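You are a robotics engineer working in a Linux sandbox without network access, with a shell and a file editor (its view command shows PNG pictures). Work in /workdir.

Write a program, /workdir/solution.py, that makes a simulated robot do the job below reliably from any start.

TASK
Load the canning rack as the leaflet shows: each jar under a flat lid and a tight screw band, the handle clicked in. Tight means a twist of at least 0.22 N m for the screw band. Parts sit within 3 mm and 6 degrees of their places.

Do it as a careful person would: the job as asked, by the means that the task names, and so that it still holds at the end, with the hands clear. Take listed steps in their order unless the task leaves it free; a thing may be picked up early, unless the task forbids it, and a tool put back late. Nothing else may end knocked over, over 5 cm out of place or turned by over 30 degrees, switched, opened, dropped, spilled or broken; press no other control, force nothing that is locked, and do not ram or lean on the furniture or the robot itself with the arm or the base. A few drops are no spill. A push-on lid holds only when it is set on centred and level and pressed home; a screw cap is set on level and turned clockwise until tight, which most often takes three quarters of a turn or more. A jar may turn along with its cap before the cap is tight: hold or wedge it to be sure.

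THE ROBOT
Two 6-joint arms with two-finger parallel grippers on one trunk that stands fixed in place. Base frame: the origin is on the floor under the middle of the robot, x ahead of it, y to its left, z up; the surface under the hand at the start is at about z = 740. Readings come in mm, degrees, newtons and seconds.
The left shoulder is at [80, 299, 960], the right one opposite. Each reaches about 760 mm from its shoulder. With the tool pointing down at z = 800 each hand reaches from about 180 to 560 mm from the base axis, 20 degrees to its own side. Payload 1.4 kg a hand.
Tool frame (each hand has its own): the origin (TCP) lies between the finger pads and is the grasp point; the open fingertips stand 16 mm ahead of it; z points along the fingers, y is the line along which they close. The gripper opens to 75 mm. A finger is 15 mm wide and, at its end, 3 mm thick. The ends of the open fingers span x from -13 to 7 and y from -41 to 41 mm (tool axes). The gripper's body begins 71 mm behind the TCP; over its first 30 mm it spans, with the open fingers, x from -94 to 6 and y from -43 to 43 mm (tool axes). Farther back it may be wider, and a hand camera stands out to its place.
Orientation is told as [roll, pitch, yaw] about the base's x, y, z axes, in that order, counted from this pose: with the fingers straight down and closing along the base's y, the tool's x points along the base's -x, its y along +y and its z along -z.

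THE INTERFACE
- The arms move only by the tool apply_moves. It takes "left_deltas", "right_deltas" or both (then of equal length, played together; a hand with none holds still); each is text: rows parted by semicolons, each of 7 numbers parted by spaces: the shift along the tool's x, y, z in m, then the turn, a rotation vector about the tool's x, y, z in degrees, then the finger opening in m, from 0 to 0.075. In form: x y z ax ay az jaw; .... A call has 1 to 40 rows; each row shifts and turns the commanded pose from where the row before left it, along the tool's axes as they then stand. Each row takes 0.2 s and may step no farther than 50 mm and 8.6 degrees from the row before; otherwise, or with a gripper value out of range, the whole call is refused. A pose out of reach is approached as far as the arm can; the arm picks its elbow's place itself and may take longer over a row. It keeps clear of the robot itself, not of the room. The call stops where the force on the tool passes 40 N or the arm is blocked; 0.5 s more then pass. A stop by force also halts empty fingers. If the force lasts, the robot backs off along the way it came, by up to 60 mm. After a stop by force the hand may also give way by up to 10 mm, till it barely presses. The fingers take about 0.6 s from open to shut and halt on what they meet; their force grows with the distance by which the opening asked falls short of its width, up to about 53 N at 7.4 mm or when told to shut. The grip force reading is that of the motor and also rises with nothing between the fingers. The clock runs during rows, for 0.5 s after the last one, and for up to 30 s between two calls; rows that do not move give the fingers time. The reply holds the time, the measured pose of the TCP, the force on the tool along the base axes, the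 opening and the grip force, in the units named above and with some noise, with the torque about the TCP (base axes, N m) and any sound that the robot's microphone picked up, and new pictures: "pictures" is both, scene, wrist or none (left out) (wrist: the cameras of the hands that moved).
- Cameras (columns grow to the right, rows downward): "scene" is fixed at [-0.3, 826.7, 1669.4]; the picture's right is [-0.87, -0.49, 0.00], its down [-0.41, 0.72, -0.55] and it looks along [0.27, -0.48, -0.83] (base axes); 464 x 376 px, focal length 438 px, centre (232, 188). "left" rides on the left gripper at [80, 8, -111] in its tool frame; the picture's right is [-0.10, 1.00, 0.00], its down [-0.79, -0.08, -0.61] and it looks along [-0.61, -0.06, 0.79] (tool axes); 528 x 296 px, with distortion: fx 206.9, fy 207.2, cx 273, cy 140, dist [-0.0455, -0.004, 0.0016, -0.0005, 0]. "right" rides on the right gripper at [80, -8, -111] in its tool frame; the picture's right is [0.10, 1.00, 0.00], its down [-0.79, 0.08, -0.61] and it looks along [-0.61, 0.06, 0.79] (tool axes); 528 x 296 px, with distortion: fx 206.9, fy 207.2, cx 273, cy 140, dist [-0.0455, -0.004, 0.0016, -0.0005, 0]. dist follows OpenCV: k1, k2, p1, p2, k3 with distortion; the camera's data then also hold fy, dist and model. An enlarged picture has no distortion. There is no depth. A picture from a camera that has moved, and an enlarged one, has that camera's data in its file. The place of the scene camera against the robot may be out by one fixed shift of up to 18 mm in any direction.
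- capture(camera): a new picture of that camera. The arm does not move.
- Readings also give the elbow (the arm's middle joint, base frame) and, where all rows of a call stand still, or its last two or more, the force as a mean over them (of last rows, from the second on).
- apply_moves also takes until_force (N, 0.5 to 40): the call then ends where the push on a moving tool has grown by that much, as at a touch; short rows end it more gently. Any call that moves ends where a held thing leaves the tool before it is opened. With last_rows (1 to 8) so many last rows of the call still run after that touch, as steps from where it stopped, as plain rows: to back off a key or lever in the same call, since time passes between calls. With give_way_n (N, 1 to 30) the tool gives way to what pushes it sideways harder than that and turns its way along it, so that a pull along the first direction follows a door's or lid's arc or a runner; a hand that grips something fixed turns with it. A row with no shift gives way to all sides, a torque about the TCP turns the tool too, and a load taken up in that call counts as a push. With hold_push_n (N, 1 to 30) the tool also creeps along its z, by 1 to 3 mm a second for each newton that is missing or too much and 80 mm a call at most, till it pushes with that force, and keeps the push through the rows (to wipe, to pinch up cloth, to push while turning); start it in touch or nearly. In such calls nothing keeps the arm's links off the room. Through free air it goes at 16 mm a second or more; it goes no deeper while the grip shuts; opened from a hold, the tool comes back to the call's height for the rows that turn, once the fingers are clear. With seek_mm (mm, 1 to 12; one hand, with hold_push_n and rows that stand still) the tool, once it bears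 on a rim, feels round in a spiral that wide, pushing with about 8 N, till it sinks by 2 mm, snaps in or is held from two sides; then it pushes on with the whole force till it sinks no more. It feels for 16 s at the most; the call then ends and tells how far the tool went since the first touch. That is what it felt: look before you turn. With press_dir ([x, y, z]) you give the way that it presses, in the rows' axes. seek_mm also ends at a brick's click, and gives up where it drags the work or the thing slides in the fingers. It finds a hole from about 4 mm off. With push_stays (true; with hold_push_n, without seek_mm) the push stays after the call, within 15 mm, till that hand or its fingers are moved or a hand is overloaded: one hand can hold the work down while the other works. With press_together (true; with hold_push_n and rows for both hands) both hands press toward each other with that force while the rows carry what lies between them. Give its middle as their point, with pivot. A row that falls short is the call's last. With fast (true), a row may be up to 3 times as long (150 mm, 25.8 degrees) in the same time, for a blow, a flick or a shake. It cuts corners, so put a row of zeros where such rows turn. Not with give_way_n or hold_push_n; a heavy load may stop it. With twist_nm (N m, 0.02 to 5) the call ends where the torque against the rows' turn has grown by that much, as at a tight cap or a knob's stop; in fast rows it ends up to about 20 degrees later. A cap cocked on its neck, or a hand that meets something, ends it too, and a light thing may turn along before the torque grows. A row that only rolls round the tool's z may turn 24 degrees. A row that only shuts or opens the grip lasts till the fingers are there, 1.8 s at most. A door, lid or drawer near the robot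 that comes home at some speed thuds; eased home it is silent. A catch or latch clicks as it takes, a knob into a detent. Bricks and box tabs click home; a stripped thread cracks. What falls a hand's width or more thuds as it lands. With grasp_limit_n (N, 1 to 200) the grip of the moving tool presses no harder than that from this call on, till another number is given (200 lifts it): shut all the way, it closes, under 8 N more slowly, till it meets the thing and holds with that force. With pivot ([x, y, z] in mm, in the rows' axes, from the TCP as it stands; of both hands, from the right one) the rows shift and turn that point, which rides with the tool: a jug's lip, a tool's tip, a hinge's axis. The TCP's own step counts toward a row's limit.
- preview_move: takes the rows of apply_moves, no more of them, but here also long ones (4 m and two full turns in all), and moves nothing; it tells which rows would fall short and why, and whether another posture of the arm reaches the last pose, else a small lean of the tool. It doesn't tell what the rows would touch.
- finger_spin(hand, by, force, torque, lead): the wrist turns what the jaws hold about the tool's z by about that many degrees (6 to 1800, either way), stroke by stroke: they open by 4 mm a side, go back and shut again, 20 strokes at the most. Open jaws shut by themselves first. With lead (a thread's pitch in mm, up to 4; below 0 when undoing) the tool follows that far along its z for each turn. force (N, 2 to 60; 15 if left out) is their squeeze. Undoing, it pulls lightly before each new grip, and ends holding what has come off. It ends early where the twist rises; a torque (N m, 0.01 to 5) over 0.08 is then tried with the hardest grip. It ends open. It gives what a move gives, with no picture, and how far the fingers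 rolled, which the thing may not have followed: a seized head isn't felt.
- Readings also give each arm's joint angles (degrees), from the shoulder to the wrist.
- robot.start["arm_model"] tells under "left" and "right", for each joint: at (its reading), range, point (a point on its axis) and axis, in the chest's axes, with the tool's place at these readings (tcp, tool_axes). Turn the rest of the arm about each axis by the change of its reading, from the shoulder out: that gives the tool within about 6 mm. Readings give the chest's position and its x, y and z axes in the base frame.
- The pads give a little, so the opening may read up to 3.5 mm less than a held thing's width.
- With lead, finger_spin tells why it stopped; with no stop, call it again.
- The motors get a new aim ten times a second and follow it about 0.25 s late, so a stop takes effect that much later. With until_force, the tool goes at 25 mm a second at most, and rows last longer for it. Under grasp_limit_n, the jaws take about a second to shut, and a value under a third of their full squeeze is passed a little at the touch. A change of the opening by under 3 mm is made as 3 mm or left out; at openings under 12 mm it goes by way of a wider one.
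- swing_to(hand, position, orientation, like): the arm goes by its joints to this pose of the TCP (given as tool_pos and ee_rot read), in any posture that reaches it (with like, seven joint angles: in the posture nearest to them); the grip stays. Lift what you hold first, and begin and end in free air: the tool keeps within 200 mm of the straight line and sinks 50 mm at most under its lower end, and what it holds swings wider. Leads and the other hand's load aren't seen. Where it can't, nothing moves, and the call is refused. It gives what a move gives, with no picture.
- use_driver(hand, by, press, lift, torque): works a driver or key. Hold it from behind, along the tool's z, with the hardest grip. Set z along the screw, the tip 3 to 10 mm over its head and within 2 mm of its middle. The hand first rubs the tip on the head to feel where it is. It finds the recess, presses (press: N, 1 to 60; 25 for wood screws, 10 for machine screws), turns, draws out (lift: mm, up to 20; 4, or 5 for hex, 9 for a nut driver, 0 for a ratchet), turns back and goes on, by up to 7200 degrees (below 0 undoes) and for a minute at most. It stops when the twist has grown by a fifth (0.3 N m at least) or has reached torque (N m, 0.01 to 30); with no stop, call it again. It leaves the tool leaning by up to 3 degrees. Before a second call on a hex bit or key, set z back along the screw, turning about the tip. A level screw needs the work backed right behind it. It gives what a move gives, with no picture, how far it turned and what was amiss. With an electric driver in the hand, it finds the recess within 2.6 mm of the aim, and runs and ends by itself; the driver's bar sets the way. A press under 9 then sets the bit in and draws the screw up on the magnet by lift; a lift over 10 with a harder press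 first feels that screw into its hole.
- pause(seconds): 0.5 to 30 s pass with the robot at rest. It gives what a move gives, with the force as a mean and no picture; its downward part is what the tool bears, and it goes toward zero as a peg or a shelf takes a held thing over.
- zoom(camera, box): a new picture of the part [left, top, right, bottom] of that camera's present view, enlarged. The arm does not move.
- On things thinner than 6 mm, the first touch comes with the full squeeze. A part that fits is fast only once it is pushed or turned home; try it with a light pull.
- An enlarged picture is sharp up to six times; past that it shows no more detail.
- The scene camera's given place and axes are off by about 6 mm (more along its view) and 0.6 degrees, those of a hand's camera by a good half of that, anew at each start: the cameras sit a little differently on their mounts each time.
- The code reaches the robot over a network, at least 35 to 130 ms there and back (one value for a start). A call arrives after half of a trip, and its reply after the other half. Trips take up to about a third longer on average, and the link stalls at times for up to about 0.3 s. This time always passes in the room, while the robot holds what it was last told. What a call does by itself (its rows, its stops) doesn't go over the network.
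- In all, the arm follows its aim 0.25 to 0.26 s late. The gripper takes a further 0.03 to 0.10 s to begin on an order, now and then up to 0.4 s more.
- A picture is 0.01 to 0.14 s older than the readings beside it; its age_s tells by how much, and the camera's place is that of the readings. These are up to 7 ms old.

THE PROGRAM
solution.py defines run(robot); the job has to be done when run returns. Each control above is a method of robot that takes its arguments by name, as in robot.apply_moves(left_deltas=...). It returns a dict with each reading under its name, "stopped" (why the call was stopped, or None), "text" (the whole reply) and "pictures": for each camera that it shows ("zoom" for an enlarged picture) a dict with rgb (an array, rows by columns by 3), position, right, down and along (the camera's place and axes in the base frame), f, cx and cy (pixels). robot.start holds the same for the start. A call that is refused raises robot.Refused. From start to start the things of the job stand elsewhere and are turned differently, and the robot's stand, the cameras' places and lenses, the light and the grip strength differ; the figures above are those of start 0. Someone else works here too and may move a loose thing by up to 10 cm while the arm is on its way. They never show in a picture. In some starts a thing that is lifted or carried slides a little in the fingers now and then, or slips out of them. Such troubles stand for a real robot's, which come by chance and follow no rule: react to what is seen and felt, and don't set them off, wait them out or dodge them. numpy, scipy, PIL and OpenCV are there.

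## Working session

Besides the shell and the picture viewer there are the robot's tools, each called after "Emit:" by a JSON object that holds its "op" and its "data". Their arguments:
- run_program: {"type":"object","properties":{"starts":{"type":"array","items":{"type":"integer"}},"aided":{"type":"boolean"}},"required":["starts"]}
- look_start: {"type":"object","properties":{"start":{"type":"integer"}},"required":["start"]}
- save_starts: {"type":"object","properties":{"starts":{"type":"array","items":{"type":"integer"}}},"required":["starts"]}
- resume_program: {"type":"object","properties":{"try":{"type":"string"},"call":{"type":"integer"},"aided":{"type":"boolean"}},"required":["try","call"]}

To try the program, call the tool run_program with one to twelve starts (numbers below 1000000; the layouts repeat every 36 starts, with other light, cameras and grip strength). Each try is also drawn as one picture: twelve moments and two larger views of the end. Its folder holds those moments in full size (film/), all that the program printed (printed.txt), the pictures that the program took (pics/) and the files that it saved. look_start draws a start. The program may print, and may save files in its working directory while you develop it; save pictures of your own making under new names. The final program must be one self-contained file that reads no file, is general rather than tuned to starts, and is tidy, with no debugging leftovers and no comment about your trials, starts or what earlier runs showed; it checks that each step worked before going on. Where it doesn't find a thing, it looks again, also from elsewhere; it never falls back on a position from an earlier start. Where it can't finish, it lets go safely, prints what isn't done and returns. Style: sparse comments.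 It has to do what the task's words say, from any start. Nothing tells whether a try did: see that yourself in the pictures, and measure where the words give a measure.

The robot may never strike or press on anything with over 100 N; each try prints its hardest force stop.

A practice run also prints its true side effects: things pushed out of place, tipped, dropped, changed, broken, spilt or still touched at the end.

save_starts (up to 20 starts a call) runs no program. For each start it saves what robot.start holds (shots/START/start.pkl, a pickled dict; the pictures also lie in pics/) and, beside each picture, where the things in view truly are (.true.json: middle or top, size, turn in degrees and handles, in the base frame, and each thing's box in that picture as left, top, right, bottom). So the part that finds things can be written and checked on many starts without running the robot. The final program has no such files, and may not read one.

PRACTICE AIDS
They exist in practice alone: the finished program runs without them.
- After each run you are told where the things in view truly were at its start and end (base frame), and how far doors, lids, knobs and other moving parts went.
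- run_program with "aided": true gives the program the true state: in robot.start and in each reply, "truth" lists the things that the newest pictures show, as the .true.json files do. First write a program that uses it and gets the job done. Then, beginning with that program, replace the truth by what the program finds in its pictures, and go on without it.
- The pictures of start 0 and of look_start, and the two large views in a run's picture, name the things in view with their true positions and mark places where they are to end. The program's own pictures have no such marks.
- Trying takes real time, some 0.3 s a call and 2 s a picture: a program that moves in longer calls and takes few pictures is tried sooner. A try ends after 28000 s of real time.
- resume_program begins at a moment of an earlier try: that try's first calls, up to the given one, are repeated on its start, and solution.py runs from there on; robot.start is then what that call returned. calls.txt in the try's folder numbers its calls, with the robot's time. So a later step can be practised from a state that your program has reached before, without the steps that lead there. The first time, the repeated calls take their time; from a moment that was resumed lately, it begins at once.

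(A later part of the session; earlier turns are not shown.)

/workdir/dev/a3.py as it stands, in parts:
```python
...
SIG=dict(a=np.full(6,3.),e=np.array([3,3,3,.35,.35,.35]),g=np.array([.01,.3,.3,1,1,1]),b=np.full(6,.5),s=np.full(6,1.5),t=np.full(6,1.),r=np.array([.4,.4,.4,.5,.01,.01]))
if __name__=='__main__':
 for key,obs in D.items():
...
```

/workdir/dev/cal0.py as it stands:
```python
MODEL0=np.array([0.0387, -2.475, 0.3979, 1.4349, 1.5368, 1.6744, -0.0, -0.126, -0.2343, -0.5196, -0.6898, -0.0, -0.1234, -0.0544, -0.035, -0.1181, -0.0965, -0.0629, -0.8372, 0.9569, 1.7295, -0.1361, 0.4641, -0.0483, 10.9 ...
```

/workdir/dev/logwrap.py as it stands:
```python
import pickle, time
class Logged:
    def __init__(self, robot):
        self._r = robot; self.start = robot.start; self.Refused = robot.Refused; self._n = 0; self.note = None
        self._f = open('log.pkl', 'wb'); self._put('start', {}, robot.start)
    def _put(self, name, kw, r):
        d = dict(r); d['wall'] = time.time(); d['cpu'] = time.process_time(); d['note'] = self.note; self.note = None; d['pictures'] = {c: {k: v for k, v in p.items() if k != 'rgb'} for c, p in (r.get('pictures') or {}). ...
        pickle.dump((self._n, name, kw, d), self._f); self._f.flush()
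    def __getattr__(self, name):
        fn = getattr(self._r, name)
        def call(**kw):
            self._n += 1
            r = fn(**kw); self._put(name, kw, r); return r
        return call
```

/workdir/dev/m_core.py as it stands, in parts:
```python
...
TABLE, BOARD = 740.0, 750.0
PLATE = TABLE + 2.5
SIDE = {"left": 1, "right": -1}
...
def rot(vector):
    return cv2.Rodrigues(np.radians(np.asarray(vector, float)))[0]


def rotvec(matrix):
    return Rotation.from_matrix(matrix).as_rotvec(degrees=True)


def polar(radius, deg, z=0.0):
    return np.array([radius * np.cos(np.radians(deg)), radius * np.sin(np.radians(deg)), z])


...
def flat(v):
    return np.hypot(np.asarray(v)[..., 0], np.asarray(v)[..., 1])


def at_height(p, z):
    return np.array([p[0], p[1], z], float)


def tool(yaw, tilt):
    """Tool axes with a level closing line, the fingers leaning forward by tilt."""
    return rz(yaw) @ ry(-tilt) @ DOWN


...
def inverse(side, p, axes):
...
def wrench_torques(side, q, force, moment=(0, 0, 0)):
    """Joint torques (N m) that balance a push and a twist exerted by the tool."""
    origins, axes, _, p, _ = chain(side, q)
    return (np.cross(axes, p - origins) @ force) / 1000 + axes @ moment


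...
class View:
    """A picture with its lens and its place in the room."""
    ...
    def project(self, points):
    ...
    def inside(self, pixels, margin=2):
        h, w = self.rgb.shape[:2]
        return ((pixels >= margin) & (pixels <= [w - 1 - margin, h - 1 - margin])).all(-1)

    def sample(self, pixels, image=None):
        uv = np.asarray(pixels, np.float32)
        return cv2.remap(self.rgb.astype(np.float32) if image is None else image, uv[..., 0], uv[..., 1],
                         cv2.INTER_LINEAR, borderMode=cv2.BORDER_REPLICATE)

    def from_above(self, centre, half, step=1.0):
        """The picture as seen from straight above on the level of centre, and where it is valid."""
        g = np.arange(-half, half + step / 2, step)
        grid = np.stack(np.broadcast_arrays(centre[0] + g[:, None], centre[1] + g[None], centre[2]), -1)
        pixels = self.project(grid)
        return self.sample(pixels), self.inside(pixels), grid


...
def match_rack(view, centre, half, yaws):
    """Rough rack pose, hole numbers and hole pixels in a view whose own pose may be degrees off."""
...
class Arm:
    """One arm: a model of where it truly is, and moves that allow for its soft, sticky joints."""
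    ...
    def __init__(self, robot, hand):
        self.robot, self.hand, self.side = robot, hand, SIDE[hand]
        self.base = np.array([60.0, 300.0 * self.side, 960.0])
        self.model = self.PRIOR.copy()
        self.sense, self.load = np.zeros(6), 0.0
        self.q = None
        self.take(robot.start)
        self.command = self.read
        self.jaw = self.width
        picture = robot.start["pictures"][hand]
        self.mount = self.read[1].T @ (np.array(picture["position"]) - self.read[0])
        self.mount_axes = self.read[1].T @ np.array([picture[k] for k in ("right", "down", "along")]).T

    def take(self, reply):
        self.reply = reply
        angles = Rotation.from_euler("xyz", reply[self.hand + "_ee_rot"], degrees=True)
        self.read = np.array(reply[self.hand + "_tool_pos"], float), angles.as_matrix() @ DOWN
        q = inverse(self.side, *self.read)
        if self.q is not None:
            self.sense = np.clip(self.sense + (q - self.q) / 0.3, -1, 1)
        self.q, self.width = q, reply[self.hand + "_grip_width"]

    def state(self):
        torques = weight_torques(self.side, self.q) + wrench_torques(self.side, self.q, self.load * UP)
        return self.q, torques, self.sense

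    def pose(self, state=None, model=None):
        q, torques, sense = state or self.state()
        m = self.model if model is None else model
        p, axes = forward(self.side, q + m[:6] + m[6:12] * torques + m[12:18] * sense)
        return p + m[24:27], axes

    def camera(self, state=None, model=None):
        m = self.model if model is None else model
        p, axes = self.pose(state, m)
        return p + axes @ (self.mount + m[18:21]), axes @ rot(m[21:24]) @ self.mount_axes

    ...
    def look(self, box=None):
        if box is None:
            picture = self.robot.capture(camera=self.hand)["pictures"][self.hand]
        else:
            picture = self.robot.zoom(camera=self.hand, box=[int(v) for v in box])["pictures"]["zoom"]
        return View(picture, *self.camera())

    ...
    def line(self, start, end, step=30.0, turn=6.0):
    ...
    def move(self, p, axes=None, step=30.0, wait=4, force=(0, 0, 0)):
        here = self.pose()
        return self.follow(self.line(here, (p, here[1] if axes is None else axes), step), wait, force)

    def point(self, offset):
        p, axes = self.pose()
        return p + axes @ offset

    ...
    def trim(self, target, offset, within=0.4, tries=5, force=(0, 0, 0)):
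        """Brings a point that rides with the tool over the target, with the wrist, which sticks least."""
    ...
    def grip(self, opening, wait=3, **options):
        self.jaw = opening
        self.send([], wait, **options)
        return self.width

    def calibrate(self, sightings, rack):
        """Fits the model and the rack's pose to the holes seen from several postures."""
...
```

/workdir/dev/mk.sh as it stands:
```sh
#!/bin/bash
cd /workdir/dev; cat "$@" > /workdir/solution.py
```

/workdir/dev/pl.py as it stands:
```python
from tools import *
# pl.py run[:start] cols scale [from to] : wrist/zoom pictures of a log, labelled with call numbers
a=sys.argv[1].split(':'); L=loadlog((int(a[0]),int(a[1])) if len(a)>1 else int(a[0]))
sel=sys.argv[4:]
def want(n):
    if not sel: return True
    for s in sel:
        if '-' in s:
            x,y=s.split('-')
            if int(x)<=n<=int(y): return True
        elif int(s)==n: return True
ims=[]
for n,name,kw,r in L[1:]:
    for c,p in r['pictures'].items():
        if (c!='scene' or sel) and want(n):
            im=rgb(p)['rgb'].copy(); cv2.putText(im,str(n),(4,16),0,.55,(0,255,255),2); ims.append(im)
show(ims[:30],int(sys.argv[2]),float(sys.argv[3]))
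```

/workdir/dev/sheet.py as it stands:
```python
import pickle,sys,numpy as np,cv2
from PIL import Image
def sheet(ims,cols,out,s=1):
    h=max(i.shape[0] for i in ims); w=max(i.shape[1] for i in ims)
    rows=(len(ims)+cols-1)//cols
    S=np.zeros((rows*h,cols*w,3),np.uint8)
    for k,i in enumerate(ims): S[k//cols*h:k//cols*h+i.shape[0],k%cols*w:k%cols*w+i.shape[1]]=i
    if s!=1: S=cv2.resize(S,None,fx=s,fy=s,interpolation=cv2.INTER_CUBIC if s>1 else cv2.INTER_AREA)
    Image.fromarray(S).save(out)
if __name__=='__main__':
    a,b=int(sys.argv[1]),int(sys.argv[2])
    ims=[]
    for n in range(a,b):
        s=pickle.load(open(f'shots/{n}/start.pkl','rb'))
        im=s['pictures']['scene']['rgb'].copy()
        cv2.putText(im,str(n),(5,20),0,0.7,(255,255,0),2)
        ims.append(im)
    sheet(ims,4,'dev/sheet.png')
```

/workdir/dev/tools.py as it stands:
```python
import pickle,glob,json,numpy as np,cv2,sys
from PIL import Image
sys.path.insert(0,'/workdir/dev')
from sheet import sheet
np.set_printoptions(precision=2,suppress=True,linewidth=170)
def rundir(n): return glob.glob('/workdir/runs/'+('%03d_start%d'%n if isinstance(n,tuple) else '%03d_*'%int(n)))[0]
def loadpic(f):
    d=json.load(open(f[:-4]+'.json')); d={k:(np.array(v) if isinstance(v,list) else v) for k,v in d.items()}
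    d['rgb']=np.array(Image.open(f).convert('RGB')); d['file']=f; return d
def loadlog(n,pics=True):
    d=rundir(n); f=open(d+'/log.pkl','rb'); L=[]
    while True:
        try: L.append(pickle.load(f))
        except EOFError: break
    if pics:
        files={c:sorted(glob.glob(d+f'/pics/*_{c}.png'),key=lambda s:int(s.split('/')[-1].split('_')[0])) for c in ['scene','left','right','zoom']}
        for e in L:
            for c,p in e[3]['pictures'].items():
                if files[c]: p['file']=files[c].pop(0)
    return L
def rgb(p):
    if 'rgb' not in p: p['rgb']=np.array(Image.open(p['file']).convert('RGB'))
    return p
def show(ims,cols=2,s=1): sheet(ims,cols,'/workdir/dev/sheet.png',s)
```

View /workdir/dev/sheet.png

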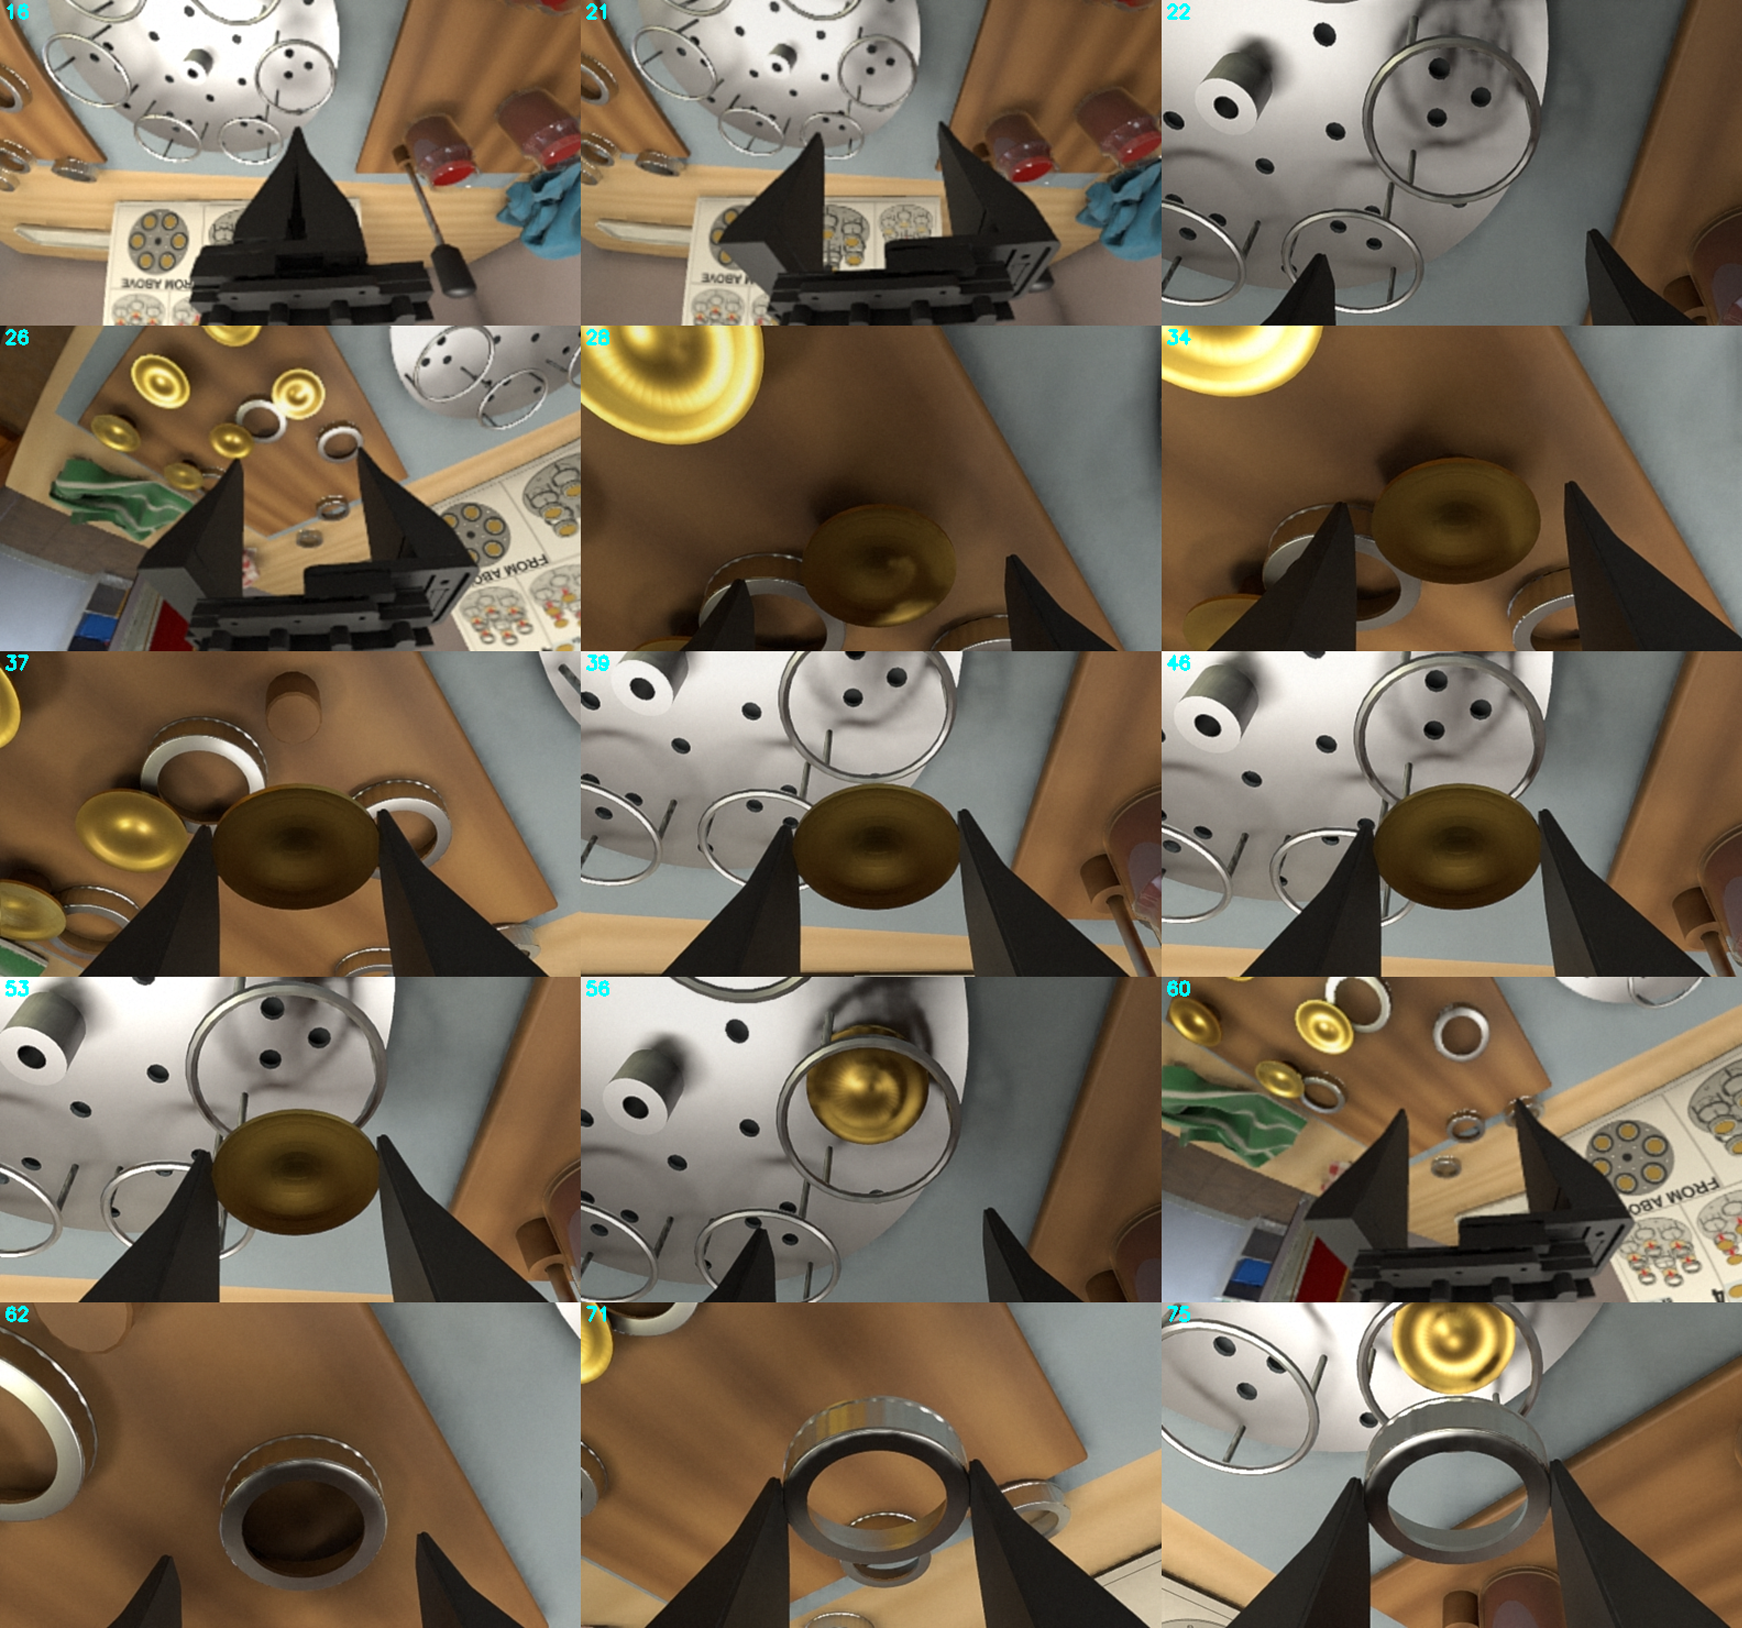

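```bash
cd /workdir/dev; cat > exp6.py <<'E'
def T(robot,name,near,r=None):
    r=r or robot.capture(camera='left')
    c=[t for t in r['truth'] if name in t['name']]
    if not c: return None
    t=min(c,key=lambda t:flat(np.array(t['centre'])-at_height(near,0))); return t['centre'],t['yaw'],t['tilt']
def snd(r): return {k:v for k,v in r.items() if 'sound' in k or 'hear' in k}
def run(robot):
    robot=Logged(robot); np.set_printoptions(precision=1,suppress=True,linewidth=160)
    L,R=Arm(robot,'left'),Arm(robot,'right'); L.model=MODEL0; rack=RACK0; Z=np.zeros(3)
    R.move(np.array([250,-380,1000.]),tool(-20,0))
    off=np.r_[rack[:2]-[404,290],0]
    j=np.array([380,511,824.])+off; ax=tool(33,10)
    L.move(j+[0,0,100],ax)
    for k in range(3):
        L.move(j+[0,0,40],ax); j2=np.array(T(robot,'jar',j)[0])+off+[0,0,37]; print('jar',j2)
        if flat(j2-j)<3: break
        j=j2
    L.move(j+[0,0,-12],ax,step=15); L.trim(j,Z)
    print('w',L.grip(0,grasp_limit_n=30)); L.load=2.0; h=L.pose()[1].T@(j-L.pose()[0])
    L.move(j+[0,0,90],ax,step=15,wait=1)
    ring=at_height(rack,PLATE+74)+polar(85,rack[2]+60); ax=tool(12,10)
    L.move(ring+[0,0,90]-ax@h,ax,wait=1); L.move(ring+[0,0,42]-ax@h,ax,step=10); print('a',L.point(h)-ring)
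    L.trim(ring,h); print('b',L.point(h)-ring); L.look()
    L.move(ring+[0,0,20]-ax@h,ax,step=6,wait=2); print('c',L.point(h)-ring)
    L.move(ring+[0,0,-8]-ax@h,ax,step=6); print('d',L.point(h)-ring,L.reply['left_mean force'],snd(L.reply))
    L.load=0; L.grip(68); print('e',L.point(h)-ring)
    L.jaw=75; L.move(ring+[0,0,40],ax,step=15); L.look([160,20,380,150]); t=T(robot,'jar',ring); print('jar',t,ring-off,robot._n)
    ring[:2]=(np.array(t[0])+off)[:2]
    lid=np.array([352,80,770.])+off; ax=tool(-30,10); G=np.array([1,0,12.])
    L.move(ring+[0,0,60],ax,wait=0); L.move(at_height(lid,875),ax,wait=0); L.jaw=62; L.move(lid+[0,0,15]-ax@G,ax,step=15); print(T(robot,'lid',lid))
    L.move(lid-ax@G,ax,step=5); L.trim(lid,G)
    print('w',L.grip(0,grasp_limit_n=10),L.reply['left_gripper_force']); h=L.pose()[1].T@(lid-L.pose()[0])
    L.move(at_height(lid,850),ax,step=15,wait=0); ax=tool(12,10)
    L.move(ring+[0,0,25]-ax@h,ax); L.look([160,50,380,180]); L.move(ring+[0,0,7]-ax@h,ax,step=5); L.trim(ring,h); print('g',L.point(h)-ring); L.look([160,50,380,180])
    L.move(ring+[0,0,-4]-ax@h,ax,step=3); print('h',L.point(h)-ring,snd(L.reply)); L.look([160,50,380,180])
    L.grip(62); L.move(ring+[0,0,30],ax,step=10); L.look([160,20,380,150]); print('lid',T(robot,'lid',ring),robot._n)
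    band=np.array([436,80,757.])+off; ax=tool(-30,10); L.jaw=70
    L.move(ring+[0,0,60],ax,wait=0); L.move(at_height(band,875),ax,wait=0); L.move(band+[0,0,25]-ax@G,ax,step=15); print(T(robot,'band',band))
    L.move(band+[0,0,0]-ax@G,ax,step=5); L.trim(band,G); print('j',L.point(G)-band)
    print('w',L.grip(0,grasp_limit_n=30),L.reply['left_gripper_force']); h=L.pose()[1].T@(band-L.pose()[0])
    L.move(at_height(band,860),ax,step=15,wait=0); ax=tool(100,10)
    L.move(ring+[0,0,35]-ax@h,ax); L.move(ring+[0,0,15]-ax@h,ax,step=5); L.trim(ring,h); print('k',L.point(h)-ring); L.look([160,50,380,180])
    print('call',robot._n); pickle.dump((L.command,h,ring),open('S.pkl','wb'))
    L.move(ring+[0,0,-8]-ax@h,ax,step=3); print('l',L.point(h)-ring,L.reply['left_mean force'],snd(L.reply))
    def report(tag):
        r=robot.zoom(camera='left',box=[200,60,340,160]); d=rotvec(L.command[1]@L.read[1].T)
        print(tag,L.point(h)-ring,'lag',d,L.reply['left_mean force'],L.reply['left_torque'],L.width,T(robot,'jar',ring,r),T(robot,'band',ring,r),snd(L.reply))
    for s in range(3):
        for yaw in range(70,-90,-30):
            ax=tool(yaw,10); L.move(ring+[0,0,-12]-ax@h,ax); report((s,yaw))
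            if abs(rotvec(L.command[1]@L.read[1].T)[2])>6: return
        z=L.point(h)[2]-ring[2]; L.move(ring+[0,0,z]-ax@h,ax,wait=1); L.grip(66); ax=tool(100,10); L.move(ring+[0,0,z+1]-ax@h,ax); L.trim(ring,h); L.grip(0)
E
./mk.sh m_core.py logwrap.py cal0.py exp6.py
```

```text
(no output)
```

Emit:
{"op": "run_program", "data": {"starts": [0], "aided": true}}

```text
start 0: the program ran to its end; ended at 217 s after 123 calls; force stops 0; side effects: none; picture: runs/009_start0/film.png
truly, at the start (base frame, mm): canning rack middle [404.0, 290.0, 759.0], turned -88.0 degrees; filled jelly jar middle [262.0, 701.0, 787.0], turned 49.0 degrees; flat jar lid middle [268.0, 80.0, 770.0], turned 180.0 degrees; filled jelly jar middle [273.0, 593.0, 787.0], turned -125.0 degrees; flat jar lid middle [268.0, -10.0, 770.0], turned 180.0 degrees; filled jelly jar middle [295.0, 499.0, 787.0], turned -10.0 degrees; flat jar lid middle [268.0, -100.0, 770.0], turned 180.0 degrees; filled jelly jar middle [403.0, 739.0, 787.0], turned 65.0 degrees; flat jar lid middle [352.0, 80.0, 770.0], turned 180.0 degrees; filled jelly jar middle [418.0, 625.0, 787.0], turned -91.0 degrees; flat jar lid middle [352.0, -10.0, 770.0], turned 180.0 degrees; filled jelly jar middle [380.0, 511.0, 787.0], turned 75.0 degrees; flat jar lid middle [352.0, -100.0, 770.0], turned 180.0 degrees; screw band middle [436.0, 80.0, 757.0], turned -180.0 degrees; screw band middle [357.0, 28.0, 757.0], turned 122.0 degrees; screw band middle [393.0, -95.0, 757.0], turned -131.0 degrees
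truly, at the end (base frame, mm): canning rack middle [404.0, 290.0, 759.0], turned -88.0 degrees; filled jelly jar middle [262.0, 701.0, 787.0], turned 49.0 degrees; flat jar lid middle [268.0, 80.0, 770.0], turned -180.0 degrees; filled jelly jar middle [273.0, 593.0, 787.0], turned -125.0 degrees; flat jar lid middle [268.0, -10.0, 770.0], turned 180.0 degrees; filled jelly jar middle [295.0, 499.0, 787.0], turned -10.0 degrees; flat jar lid middle [268.0, -100.0, 770.0], turned 180.0 degrees; filled jelly jar middle [403.0, 739.0, 787.0], turned 65.0 degrees; flat jar lid middle [422.0, 453.0, 748.0], turned -31.0 degrees; filled jelly jar middle [418.0, 625.0, 787.0], turned -91.0 degrees; flat jar lid middle [352.0, -10.0, 770.0], turned 180.0 degrees; filled jelly jar middle [401.0, 377.0, 784.0], turned 130.0 degrees; flat jar lid middle [352.0, -100.0, 770.0], turned 180.0 degrees; screw band middle [335.0, 370.0, 773.0], turned -162.0 degrees; screw band middle [357.0, 28.0, 757.0], turned 122.0 degrees; screw band middle [393.0, -95.0, 757.0], turned -131.0 degrees
.0, 376.0, 784.0], 55.0, 0) ([412.0, 383.0, 831.0], -142.0, 4) {}
(0, -20) [12.1  5.4 10.5] lag [-1.9  6.2 -1.6] [-1.45, -0.15, 16.65] [-0.07, 0.04, 0.13] 53.4 ([403.0, 376.0, 784.0], 55.0, 0) ([415.0, 380.0, 832.0], -172.0, 2) {}
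(0, -50) [14.6  3.2 10.5] lag [-1.7  6.5 -1.6] [-0.37, -0.09, 16.99] [-0.09, 0.12, 0.09] 53.4 ([403.0, 376.0, 784.0], 54.0, 0) ([416.0, 376.0, 832.0], 158.0, 1) {}
(0, -80) [14.4  2.  10.4] lag [-0.5  6.2 -1.3] [-0.18, -1.03, 16.17] [-0.08, 0.14, 0.14] 53.1 ([402.0, 376.0, 784.0], 52.0, 0) ([413.0, 374.0, 831.0], 128.0, 5) {}
(1, 70) [3.3 1.7 6.7] lag [-0.9  3.  -0.5] [-1.6, 0.0, 11.64] [0.03, -0.03, 0.02] 6.9 ([402.0, 376.0, 784.0], 47.0, 0) ([425.0, 376.0, 842.0], 161.0, 40) {}
(1, 40) [4.  2.7 6.1] lag [-0.9  3.2 -1.1] [-2.04, 0.1, 12.33] [0.01, 0.01, 0.03] 6.9 ([402.0, 376.0, 784.0], 27.0, 0) ([421.0, 366.0, 842.0], 130.0, 40) {}
(1, 10) [4.6 6.2 5.8] lag [-2.1  3.3 -1.2] [-2.29, 0.92, 12.88] [-0.03, -0.03, 0.02] 6.9 ([402.0, 376.0, 784.0], 19.0, 0) ([413.0, 363.0, 841.0], 99.0, 38) {}
(1, -20) [9.4 8.5 5.7] lag [-3.1  5.2 -1.4] [-0.9, 1.08, 13.42] [-0.02, 0.04, 0.02] 6.9 ([402.0, 376.0, 784.0], 9.0, 0) ([405.0, 363.0, 840.0], 70.0, 37) {}
(1, -50) [11.7  5.7  5.7] lag [-2.4  5.6 -1.3] [-0.29, 0.16, 13.64] [-0.05, 0.1, 0.09] 6.9 ([402.0, 377.0, 784.0], -15.0, 0) ([397.0, 364.0, 840.0], 40.0, 36) {}
(1, -80) [13.1  2.4  5.7] lag [-1.6  5.5 -1.1] [1.07, -0.59, 14.05] [0.02, 0.12, 0.09] 6.9 ([400.0, 377.0, 784.0], -38.0, 0) ([390.0, 369.0, 840.0], 11.0, 37) {}
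(2, 70) [-1.5 -0.5 -4.6] lag [-0.5  1.2 -0.6] [-0.42, 0.09, 6.15] [-0.02, 0.09, 0.03] 0.0 ([400.0, 377.0, 784.0], -38.0, 0) ([335.0, 370.0, 773.0], -162.0, 126) {}
(2, 40) [-1.6 -0.8 -4.6] lag [-0.6  1.6 -0.8] [-0.86, 0.07, 6.8] [0.0, 0.03, 0.03] 0.0 ([400.0, 377.0, 784.0], -38.0, 0) ([335.0, 370.0, 773.0], -162.0, 126) {}
(2, 10) [-1.4 -1.3 -4.6] lag [-0.3  1.1 -0.6] [-2.34, -0.71, 7.27] [0.02, 0.05, 0.04] 0.0 ([400.0, 377.0, 784.0], -38.0, 0) ([335.0, 370.0, 773.0], -162.0, 126) {}
(2, -20) [-0.7 -1.9 -4.4] lag [-0.7  2.7 -0.9] [-0.64, -0.71, 10.49] [0.01, 0.02, 0.03] 0.0 ([400.0, 377.0, 784.0], -38.0, 0) ([335.0, 370.0, 773.0], -162.0, 126) {}
(2, -50) [-1.1 -2.1 -4.6] lag [-0.8  2.6 -1. ] [0.43, -0.31, 10.33] [-0.01, 0.0, 0.02] 0.0 ([400.0, 377.0, 784.0], -38.0, 0) ([335.0, 370.0, 773.0], -162.0, 126) {}
(2, -80) [-1.6 -1.7 -4.8] lag [-0.9  2.3 -0.8] [-0.21, -0.63, 10.41] [-0.02, 0.02, 0.03] 0.0 ([400.0, 377.0, 784.0], -38.0, 0) ([335.0, 370.0, 773.0], -162.0, 126) {}
```

```bash
cd /workdir/dev; head -22 ../runs/009*/printed.txt
```

```text
jar [378.6 512.9 824. ]
w 55.2
a [ 0.1 -2.  40.6]
b [ 0.7  0.8 40.8]
c [ 0.2 -0.7 19.5]
d [ 0.1 -0.2  2.3] [-0.63, 0.01, 7.32] {}
e [ 1.3 -0.3  4. ]
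jar ([399.0, 375.0, 784.0], 54.0, 0) [400.4 374.9 816.5] 24
([352.0, 80.0, 770.0], 180.0, 0)
w 47.4 13.7
g [0.2 0.2 7.3]
h [ 0.3 -0.   5.9] {}
lid ([405.0, 377.0, 822.0], -138.0, 3) 50
([436.0, 80.0, 757.0], -180.0, 0)
j [-0.4 -0.1  1.5]
w 53.7 27.0
k [-0.3  0.  15.5]
call 63
l [ 0.7  0.4 11.2] [-2.71, 0.03, 14.09] {}
(0, 70) [ 2.8  2.5 10.8] lag [-0.9  3.  -0.9] [-2.78, 0.66, 16.02] [0.0, -0.05, 0.1] 53.4 ([403.0, 376.0, 784.0], 57.0, 0) ([404.0, 383.0, 831.0], -82.0, 6) {}
(0, 40) [ 5.3  5.  10.3] lag [-1.4  3.8 -1.6] [-3.26, 0.99, 16.9] [-0.08, -0.05, 0.09] 53.4 ([403.0, 376.0, 784.0], 56.0, 0) ([408.0, 384.0, 831.0], -112.0, 6) {}
(0, 10) [ 8.1  6.  10.4] lag [-1.6  4.4 -1.8] [-2.87, 0.6, 16.62] [-0.14, 0.03, 0.16] 53.4 ([403.0, 376.0, 784.0], 55.0, 0) ([412.0, 383.0, 831.0], -142.0, 4) {}
```

```bash
cd /workdir/dev; python3 pl.py 9 3 1.1 0-80
```

```text
(no output)
```

View /workdir/dev/sheet.png

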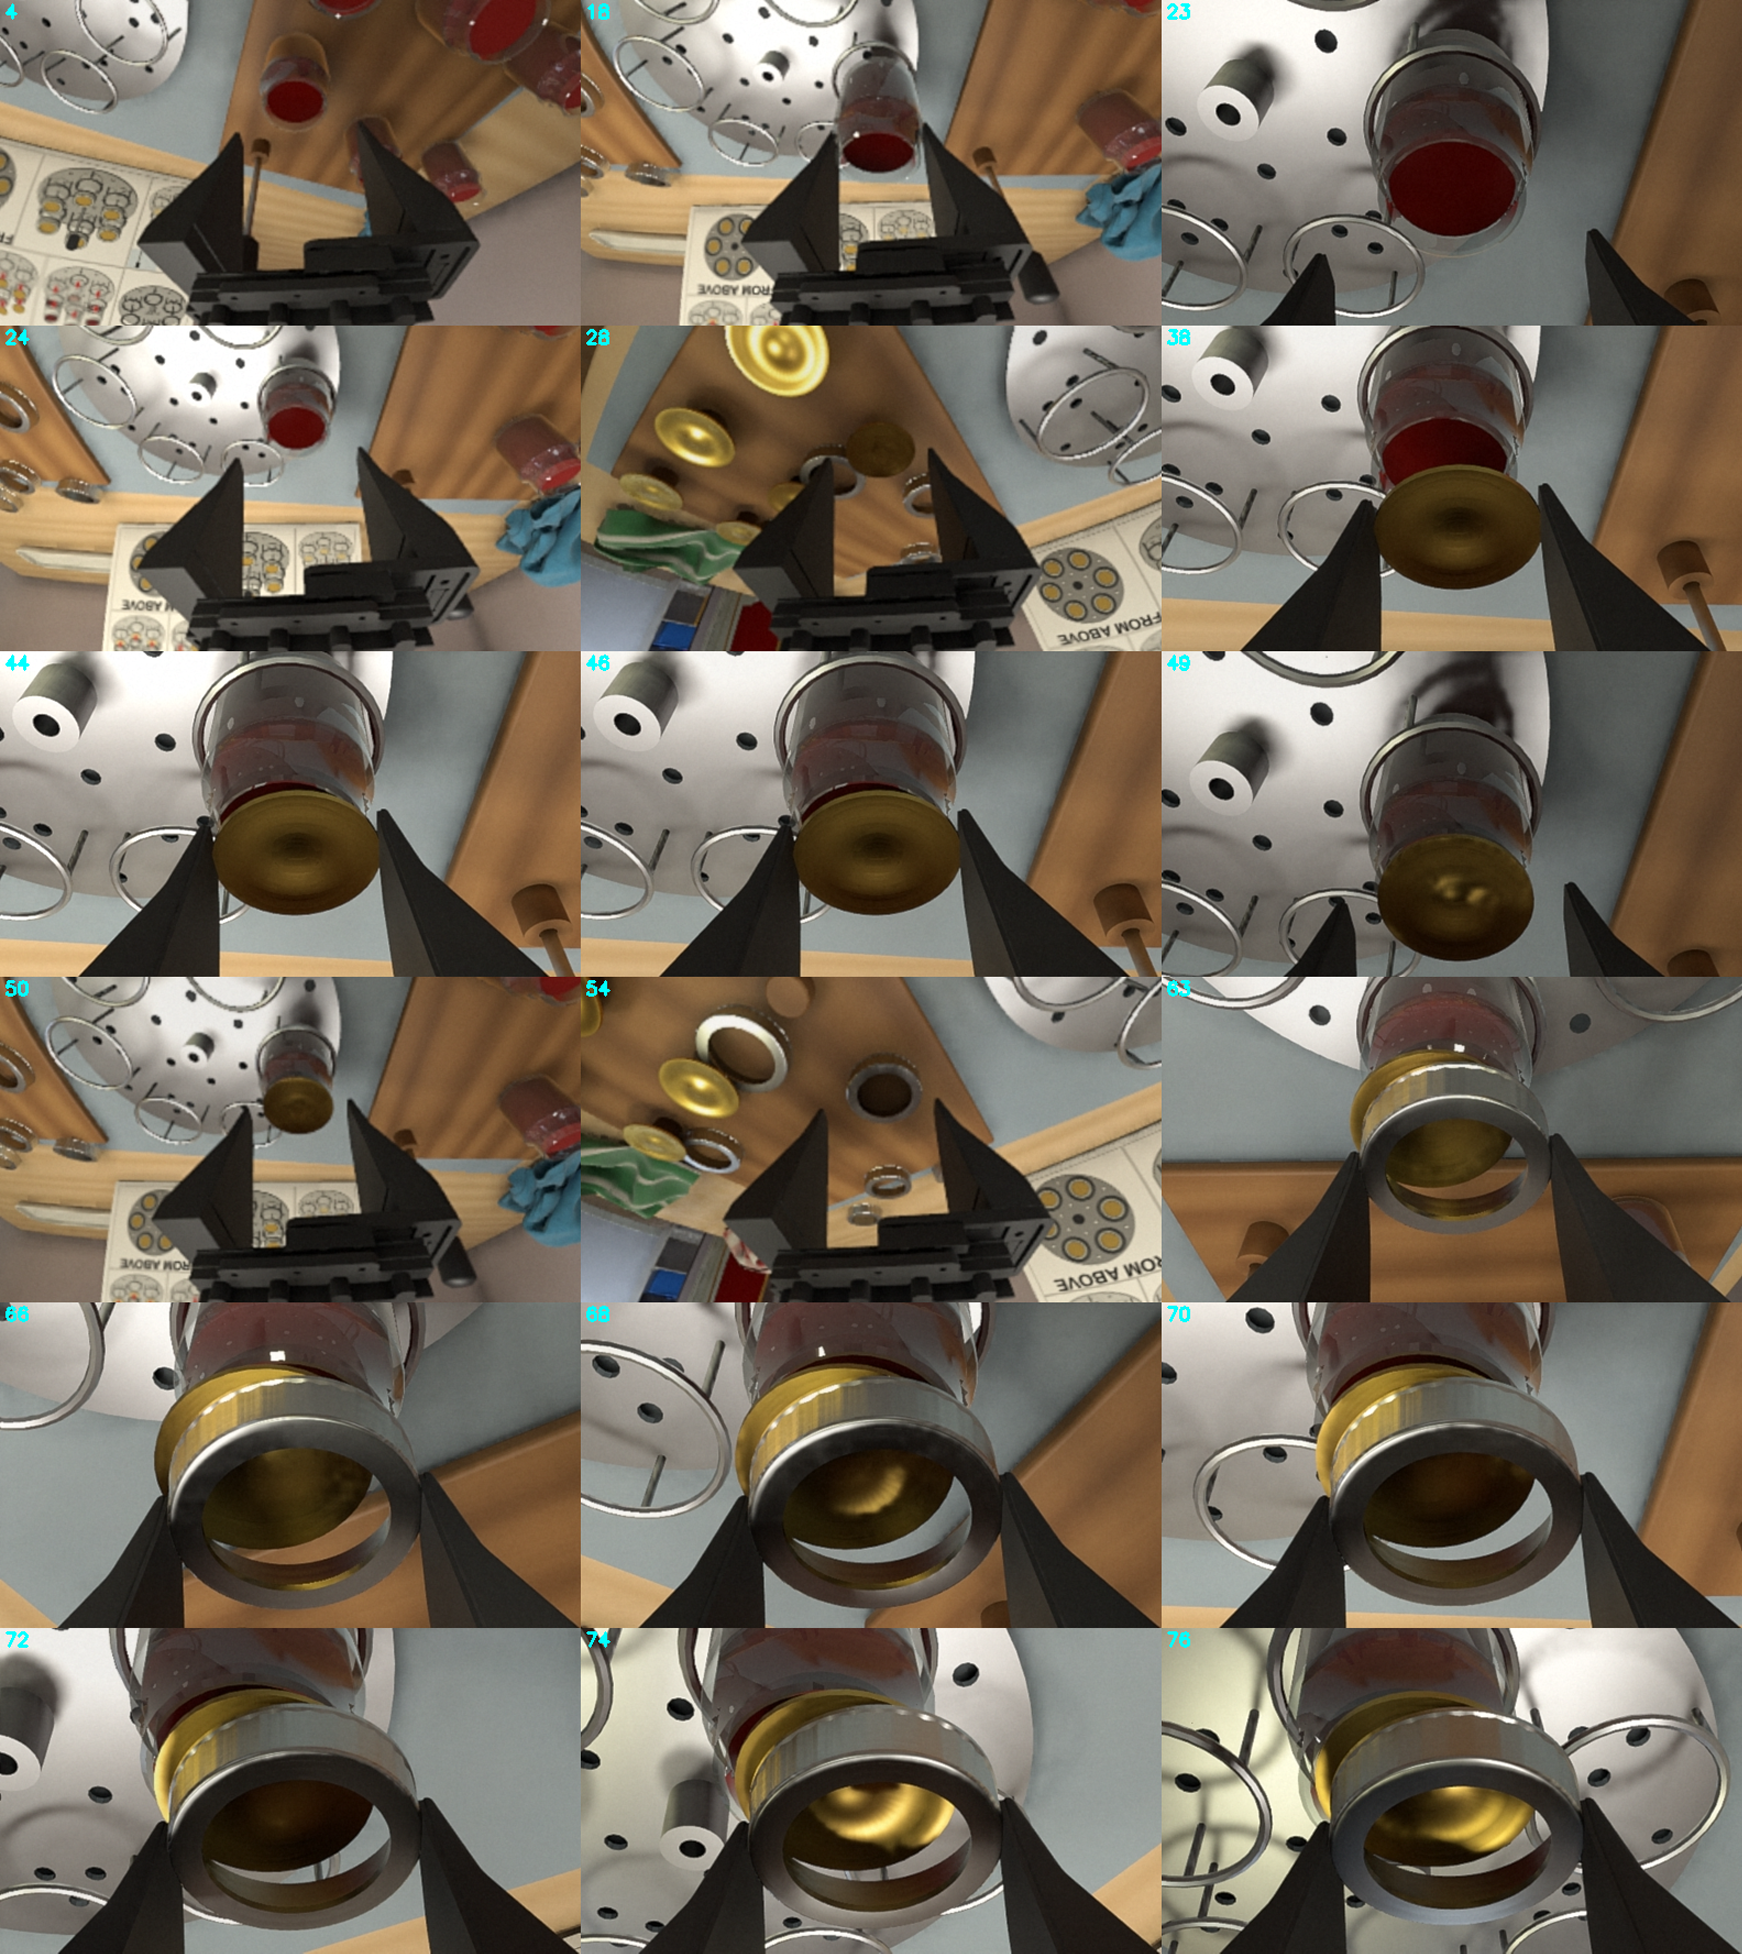

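```bash
cd /workdir/dev
sed -i 's/^PLATE = TABLE + 2.5/PLATE = TABLE + 7.0/' m_core.py
cat >> tools.py <<'E'
def pose_of(r,h):
    from scipy.spatial.transform import Rotation
    return np.array(r[h+'_tool_pos']),Rotation.from_euler('xyz',r[h+'_ee_rot'],degrees=True).as_matrix()@np.diag([-1.,1,-1])
E
cat > a8.py <<'E'
from tools import *; from m_core import *
L=loadlog(9,False); p,R=pose_of(L[0][3],'left'); X=[];Y=[]
for n,name,kw,r in L:
    if 'left_deltas' in kw:
        for row in kw['left_deltas'].split(';'):
            v=np.array(row.split(),float); p=p+R@v[:3]*1000; R=R@rot(v[3:6])
        q=inverse(1,*pose_of(r,'left')); f=np.array(r.get('left_mean force',r['left_force']))
        if f[2]>5: X.append(inverse(1,p,R)-q); Y.append(wrench_torques(1,q,-f,-np.array(r['left_torque']))); print(n,X[-1].round(1),Y[-1],f.round(1)) if len(X)%3==0 else 0
X=np.radians(np.array(X));Y=np.array(Y)
for j in range(6):
    k=np.polyfit(Y[:,j],X[:,j],1); print(j,'kp',1/k[0],'off',np.degrees(k[1]),'res',np.degrees(np.std(X[:,j]-np.polyval(k,Y[:,j]))))
E
python3 a8.py
cat > m_vis.py <<'E'


# ---------------------------------------------------------------- round things

def tones(rgb):
    """Colour planes in which edges count alike in shade and in glare."""
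    r, g, b = np.moveaxis(np.log(np.asarray(rgb, np.float32) + 12), -1, 0)
    return np.stack([(r + g + b) / 4, 1.2 * (r - g), g - b], -1)


def circle(centre, axes, radius, degrees):
    a = np.radians(degrees)
    return centre + radius * (np.cos(a)[:, None] * axes[:, 0] + np.sin(a)[:, None] * axes[:, 1])


def edge_profiles(view, points, ahead, reach):
    """Edge strength across an outline, every half pixel."""
    pixels = view.project(points)
    along = view.project(ahead) - pixels
    along /= np.linalg.norm(along, axis=1, keepdims=True) + 1e-9
    normals = np.c_[along[:, 1], -along[:, 0]]
    offsets = np.arange(-reach - 1, reach + 1.1, 0.5)
    grid = pixels[:, None] + offsets[None, :, None] * normals[:, None]
    if not hasattr(view, "soft"):
        view.soft = cv2.GaussianBlur(view.rgb.astype(np.float32), (0, 0), 0.7)
    colour = sum(view.sample(grid + s * along[:, None], view.soft) for s in (-1.5, 0, 1.5)) / 3
    t = tones(colour)
    strength = np.linalg.norm(t[:, 4:] - t[:, :-4], axis=-1)
    sharp = np.linalg.norm(colour[:, 3:-1] - colour[:, 1:-3], axis=-1)
    usable = view.inside(grid[:, 2:-2])
    return pixels, normals, offsets[2:-2], strength * usable, sharp * usable
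E
cat > a9.py <<'E'
from tools import *
exec(open('m_core.py').read()); exec(open('m_vis.py').read()); exec(open('cal0.py').read())
class Fake:
    def __init__(s,L): s.start=L[0][3]
def replay(run,hand='left',model=None):
    L=loadlog(run); arm=Arm(Fake(L),hand); out={}
    if model is not None: arm.model=model
    for n,name,kw,r in L[1:]:
        if hand+'_tool_pos' in r: arm.take(r)
        for c,p in r['pictures'].items():
            if kw.get('camera')==hand: out[n]=(View(rgb(p),*arm.camera()),arm.state(),arm.pose(),r.get('truth'),arm.width)
    return arm,out
if __name__=='__main__':
    arm,V=replay(6,model=MODEL0); S=[]
    for n,(v,st,*_) in V.items():
        if v.focal[0]<210:
            f=match_rack(v,RACK0,170,RACK0[2]+np.array([-3,0,3]))
            if f: S.append((v,st,*f[1:]))
    rack,rms=arm.calibrate(S,RACK0); print(rack,rms,arm.model)
    open('cal0.py','w').write(f"MODEL0=np.array({arm.model.round(4).tolist()});RACK0=np.array({rack.round(2).tolist()})\n")
    ims=[]; off=np.r_[rack[:2]-[404,290],0]
    arm,V=replay(9,model=arm.model)
    ims.append(V[23][0].from_above(np.array([399,375,815])+off,40,.2)[0]); ims.append(V[49][0].from_above(np.array([405,377,823])+off,40,.2)[0]);ims.append(V[63][0].from_above(np.array([399,375,843])+off,40,.2)[0])
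    arm,V=replay(8,model=arm.model)
    ims.append(V[22][0].from_above(at_height(rack,776.5)+polar(85,rack[2]+60),40,.2)[0]); ims.append(V[34][0].from_above(np.array([352,80,771])+off,40,.2)[0]); ims.append(V[62][0].from_above(np.array([436,80,764])+off,40,.2)[0])
    ims=[(255*(i/255)**.6).astype(np.uint8) for i in ims]
    for im in ims:
        for k in range(0,401,25): cv2.line(im,(k,197),(k,203),(0,255,0)); cv2.line(im,(197,k),(203,k),(0,255,0))
    show(ims,3,1.3)
E
python3 a9.py
```

```text
64 [ 0.   3.6  2.4 -3.8  0.6  0.5] [ 0.22  4.49  2.5  -0.36  0.16  0.08] [-2.7  0.  14.1]
69 [ 0.9  4.4  2.  -1.8 -0.7 -0.8] [ 0.61  5.3   3.02 -0.39 -0.09 -0.15] [-2.9  0.6 16.6]
75 [ 0.2  3.6  3.2 -0.4  0.6 -1.1] [-0.21  5.34  3.68  0.1   0.06 -0.12] [-0.2 -1.  16.2]
88 [ 0.6  3.8  1.7 -1.8 -1.4 -0.3] [ 0.53  4.13  2.34 -0.27 -0.21  0.03] [-2.3  0.9 12.9]
94 [ 0.1  3.   2.9  0.  -0.5 -0.9] [-0.2   4.79  3.62  0.39 -0.06 -0.02] [ 1.1 -0.6 14. ]
109 [ 0.3  2.5  0.4 -1.7 -0.1 -0.3] [-0.02  2.03  0.67 -0.59  0.01 -0.06] [-2.3 -0.7  7.3]
115 [-0.   2.   1.6 -1.1 -0.5 -0.9] [-0.17  3.33  2.17 -0.05  0.02 -0.04] [-0.2 -0.6 10.4]
0 kp 71.27323247264201 off 0.2144248534509069 res 0.16027783570291787
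1 kp 97.35289313684513 off 0.8531141661175686 res 0.4427687689787191
2 kp 87.13826621858773 off 0.26039676697684083 res 0.3196612082300378
3 kp 14.614164622069136 off -0.928338886729903 res 0.8266601229938924
4 kp 10.487728037602746 off -0.2904636392747735 res 0.19507081008507973
5 kp 12.80204651814806 off -0.3858511199867365 res 0.30796661141768633
[402.63 291.91  32.4 ] 0.3663018472909288 [ 0.04 -2.52  0.44  1.43  1.56  1.66 -0.   -0.13 -0.23 -0.51 -0.68 -0.   -0.13 -0.05 -0.03 -0.12 -0.09 -0.06 -0.98  0.97  1.45 -0.13  0.48 -0.05 11.03 -2.78 -3.1 ]
```

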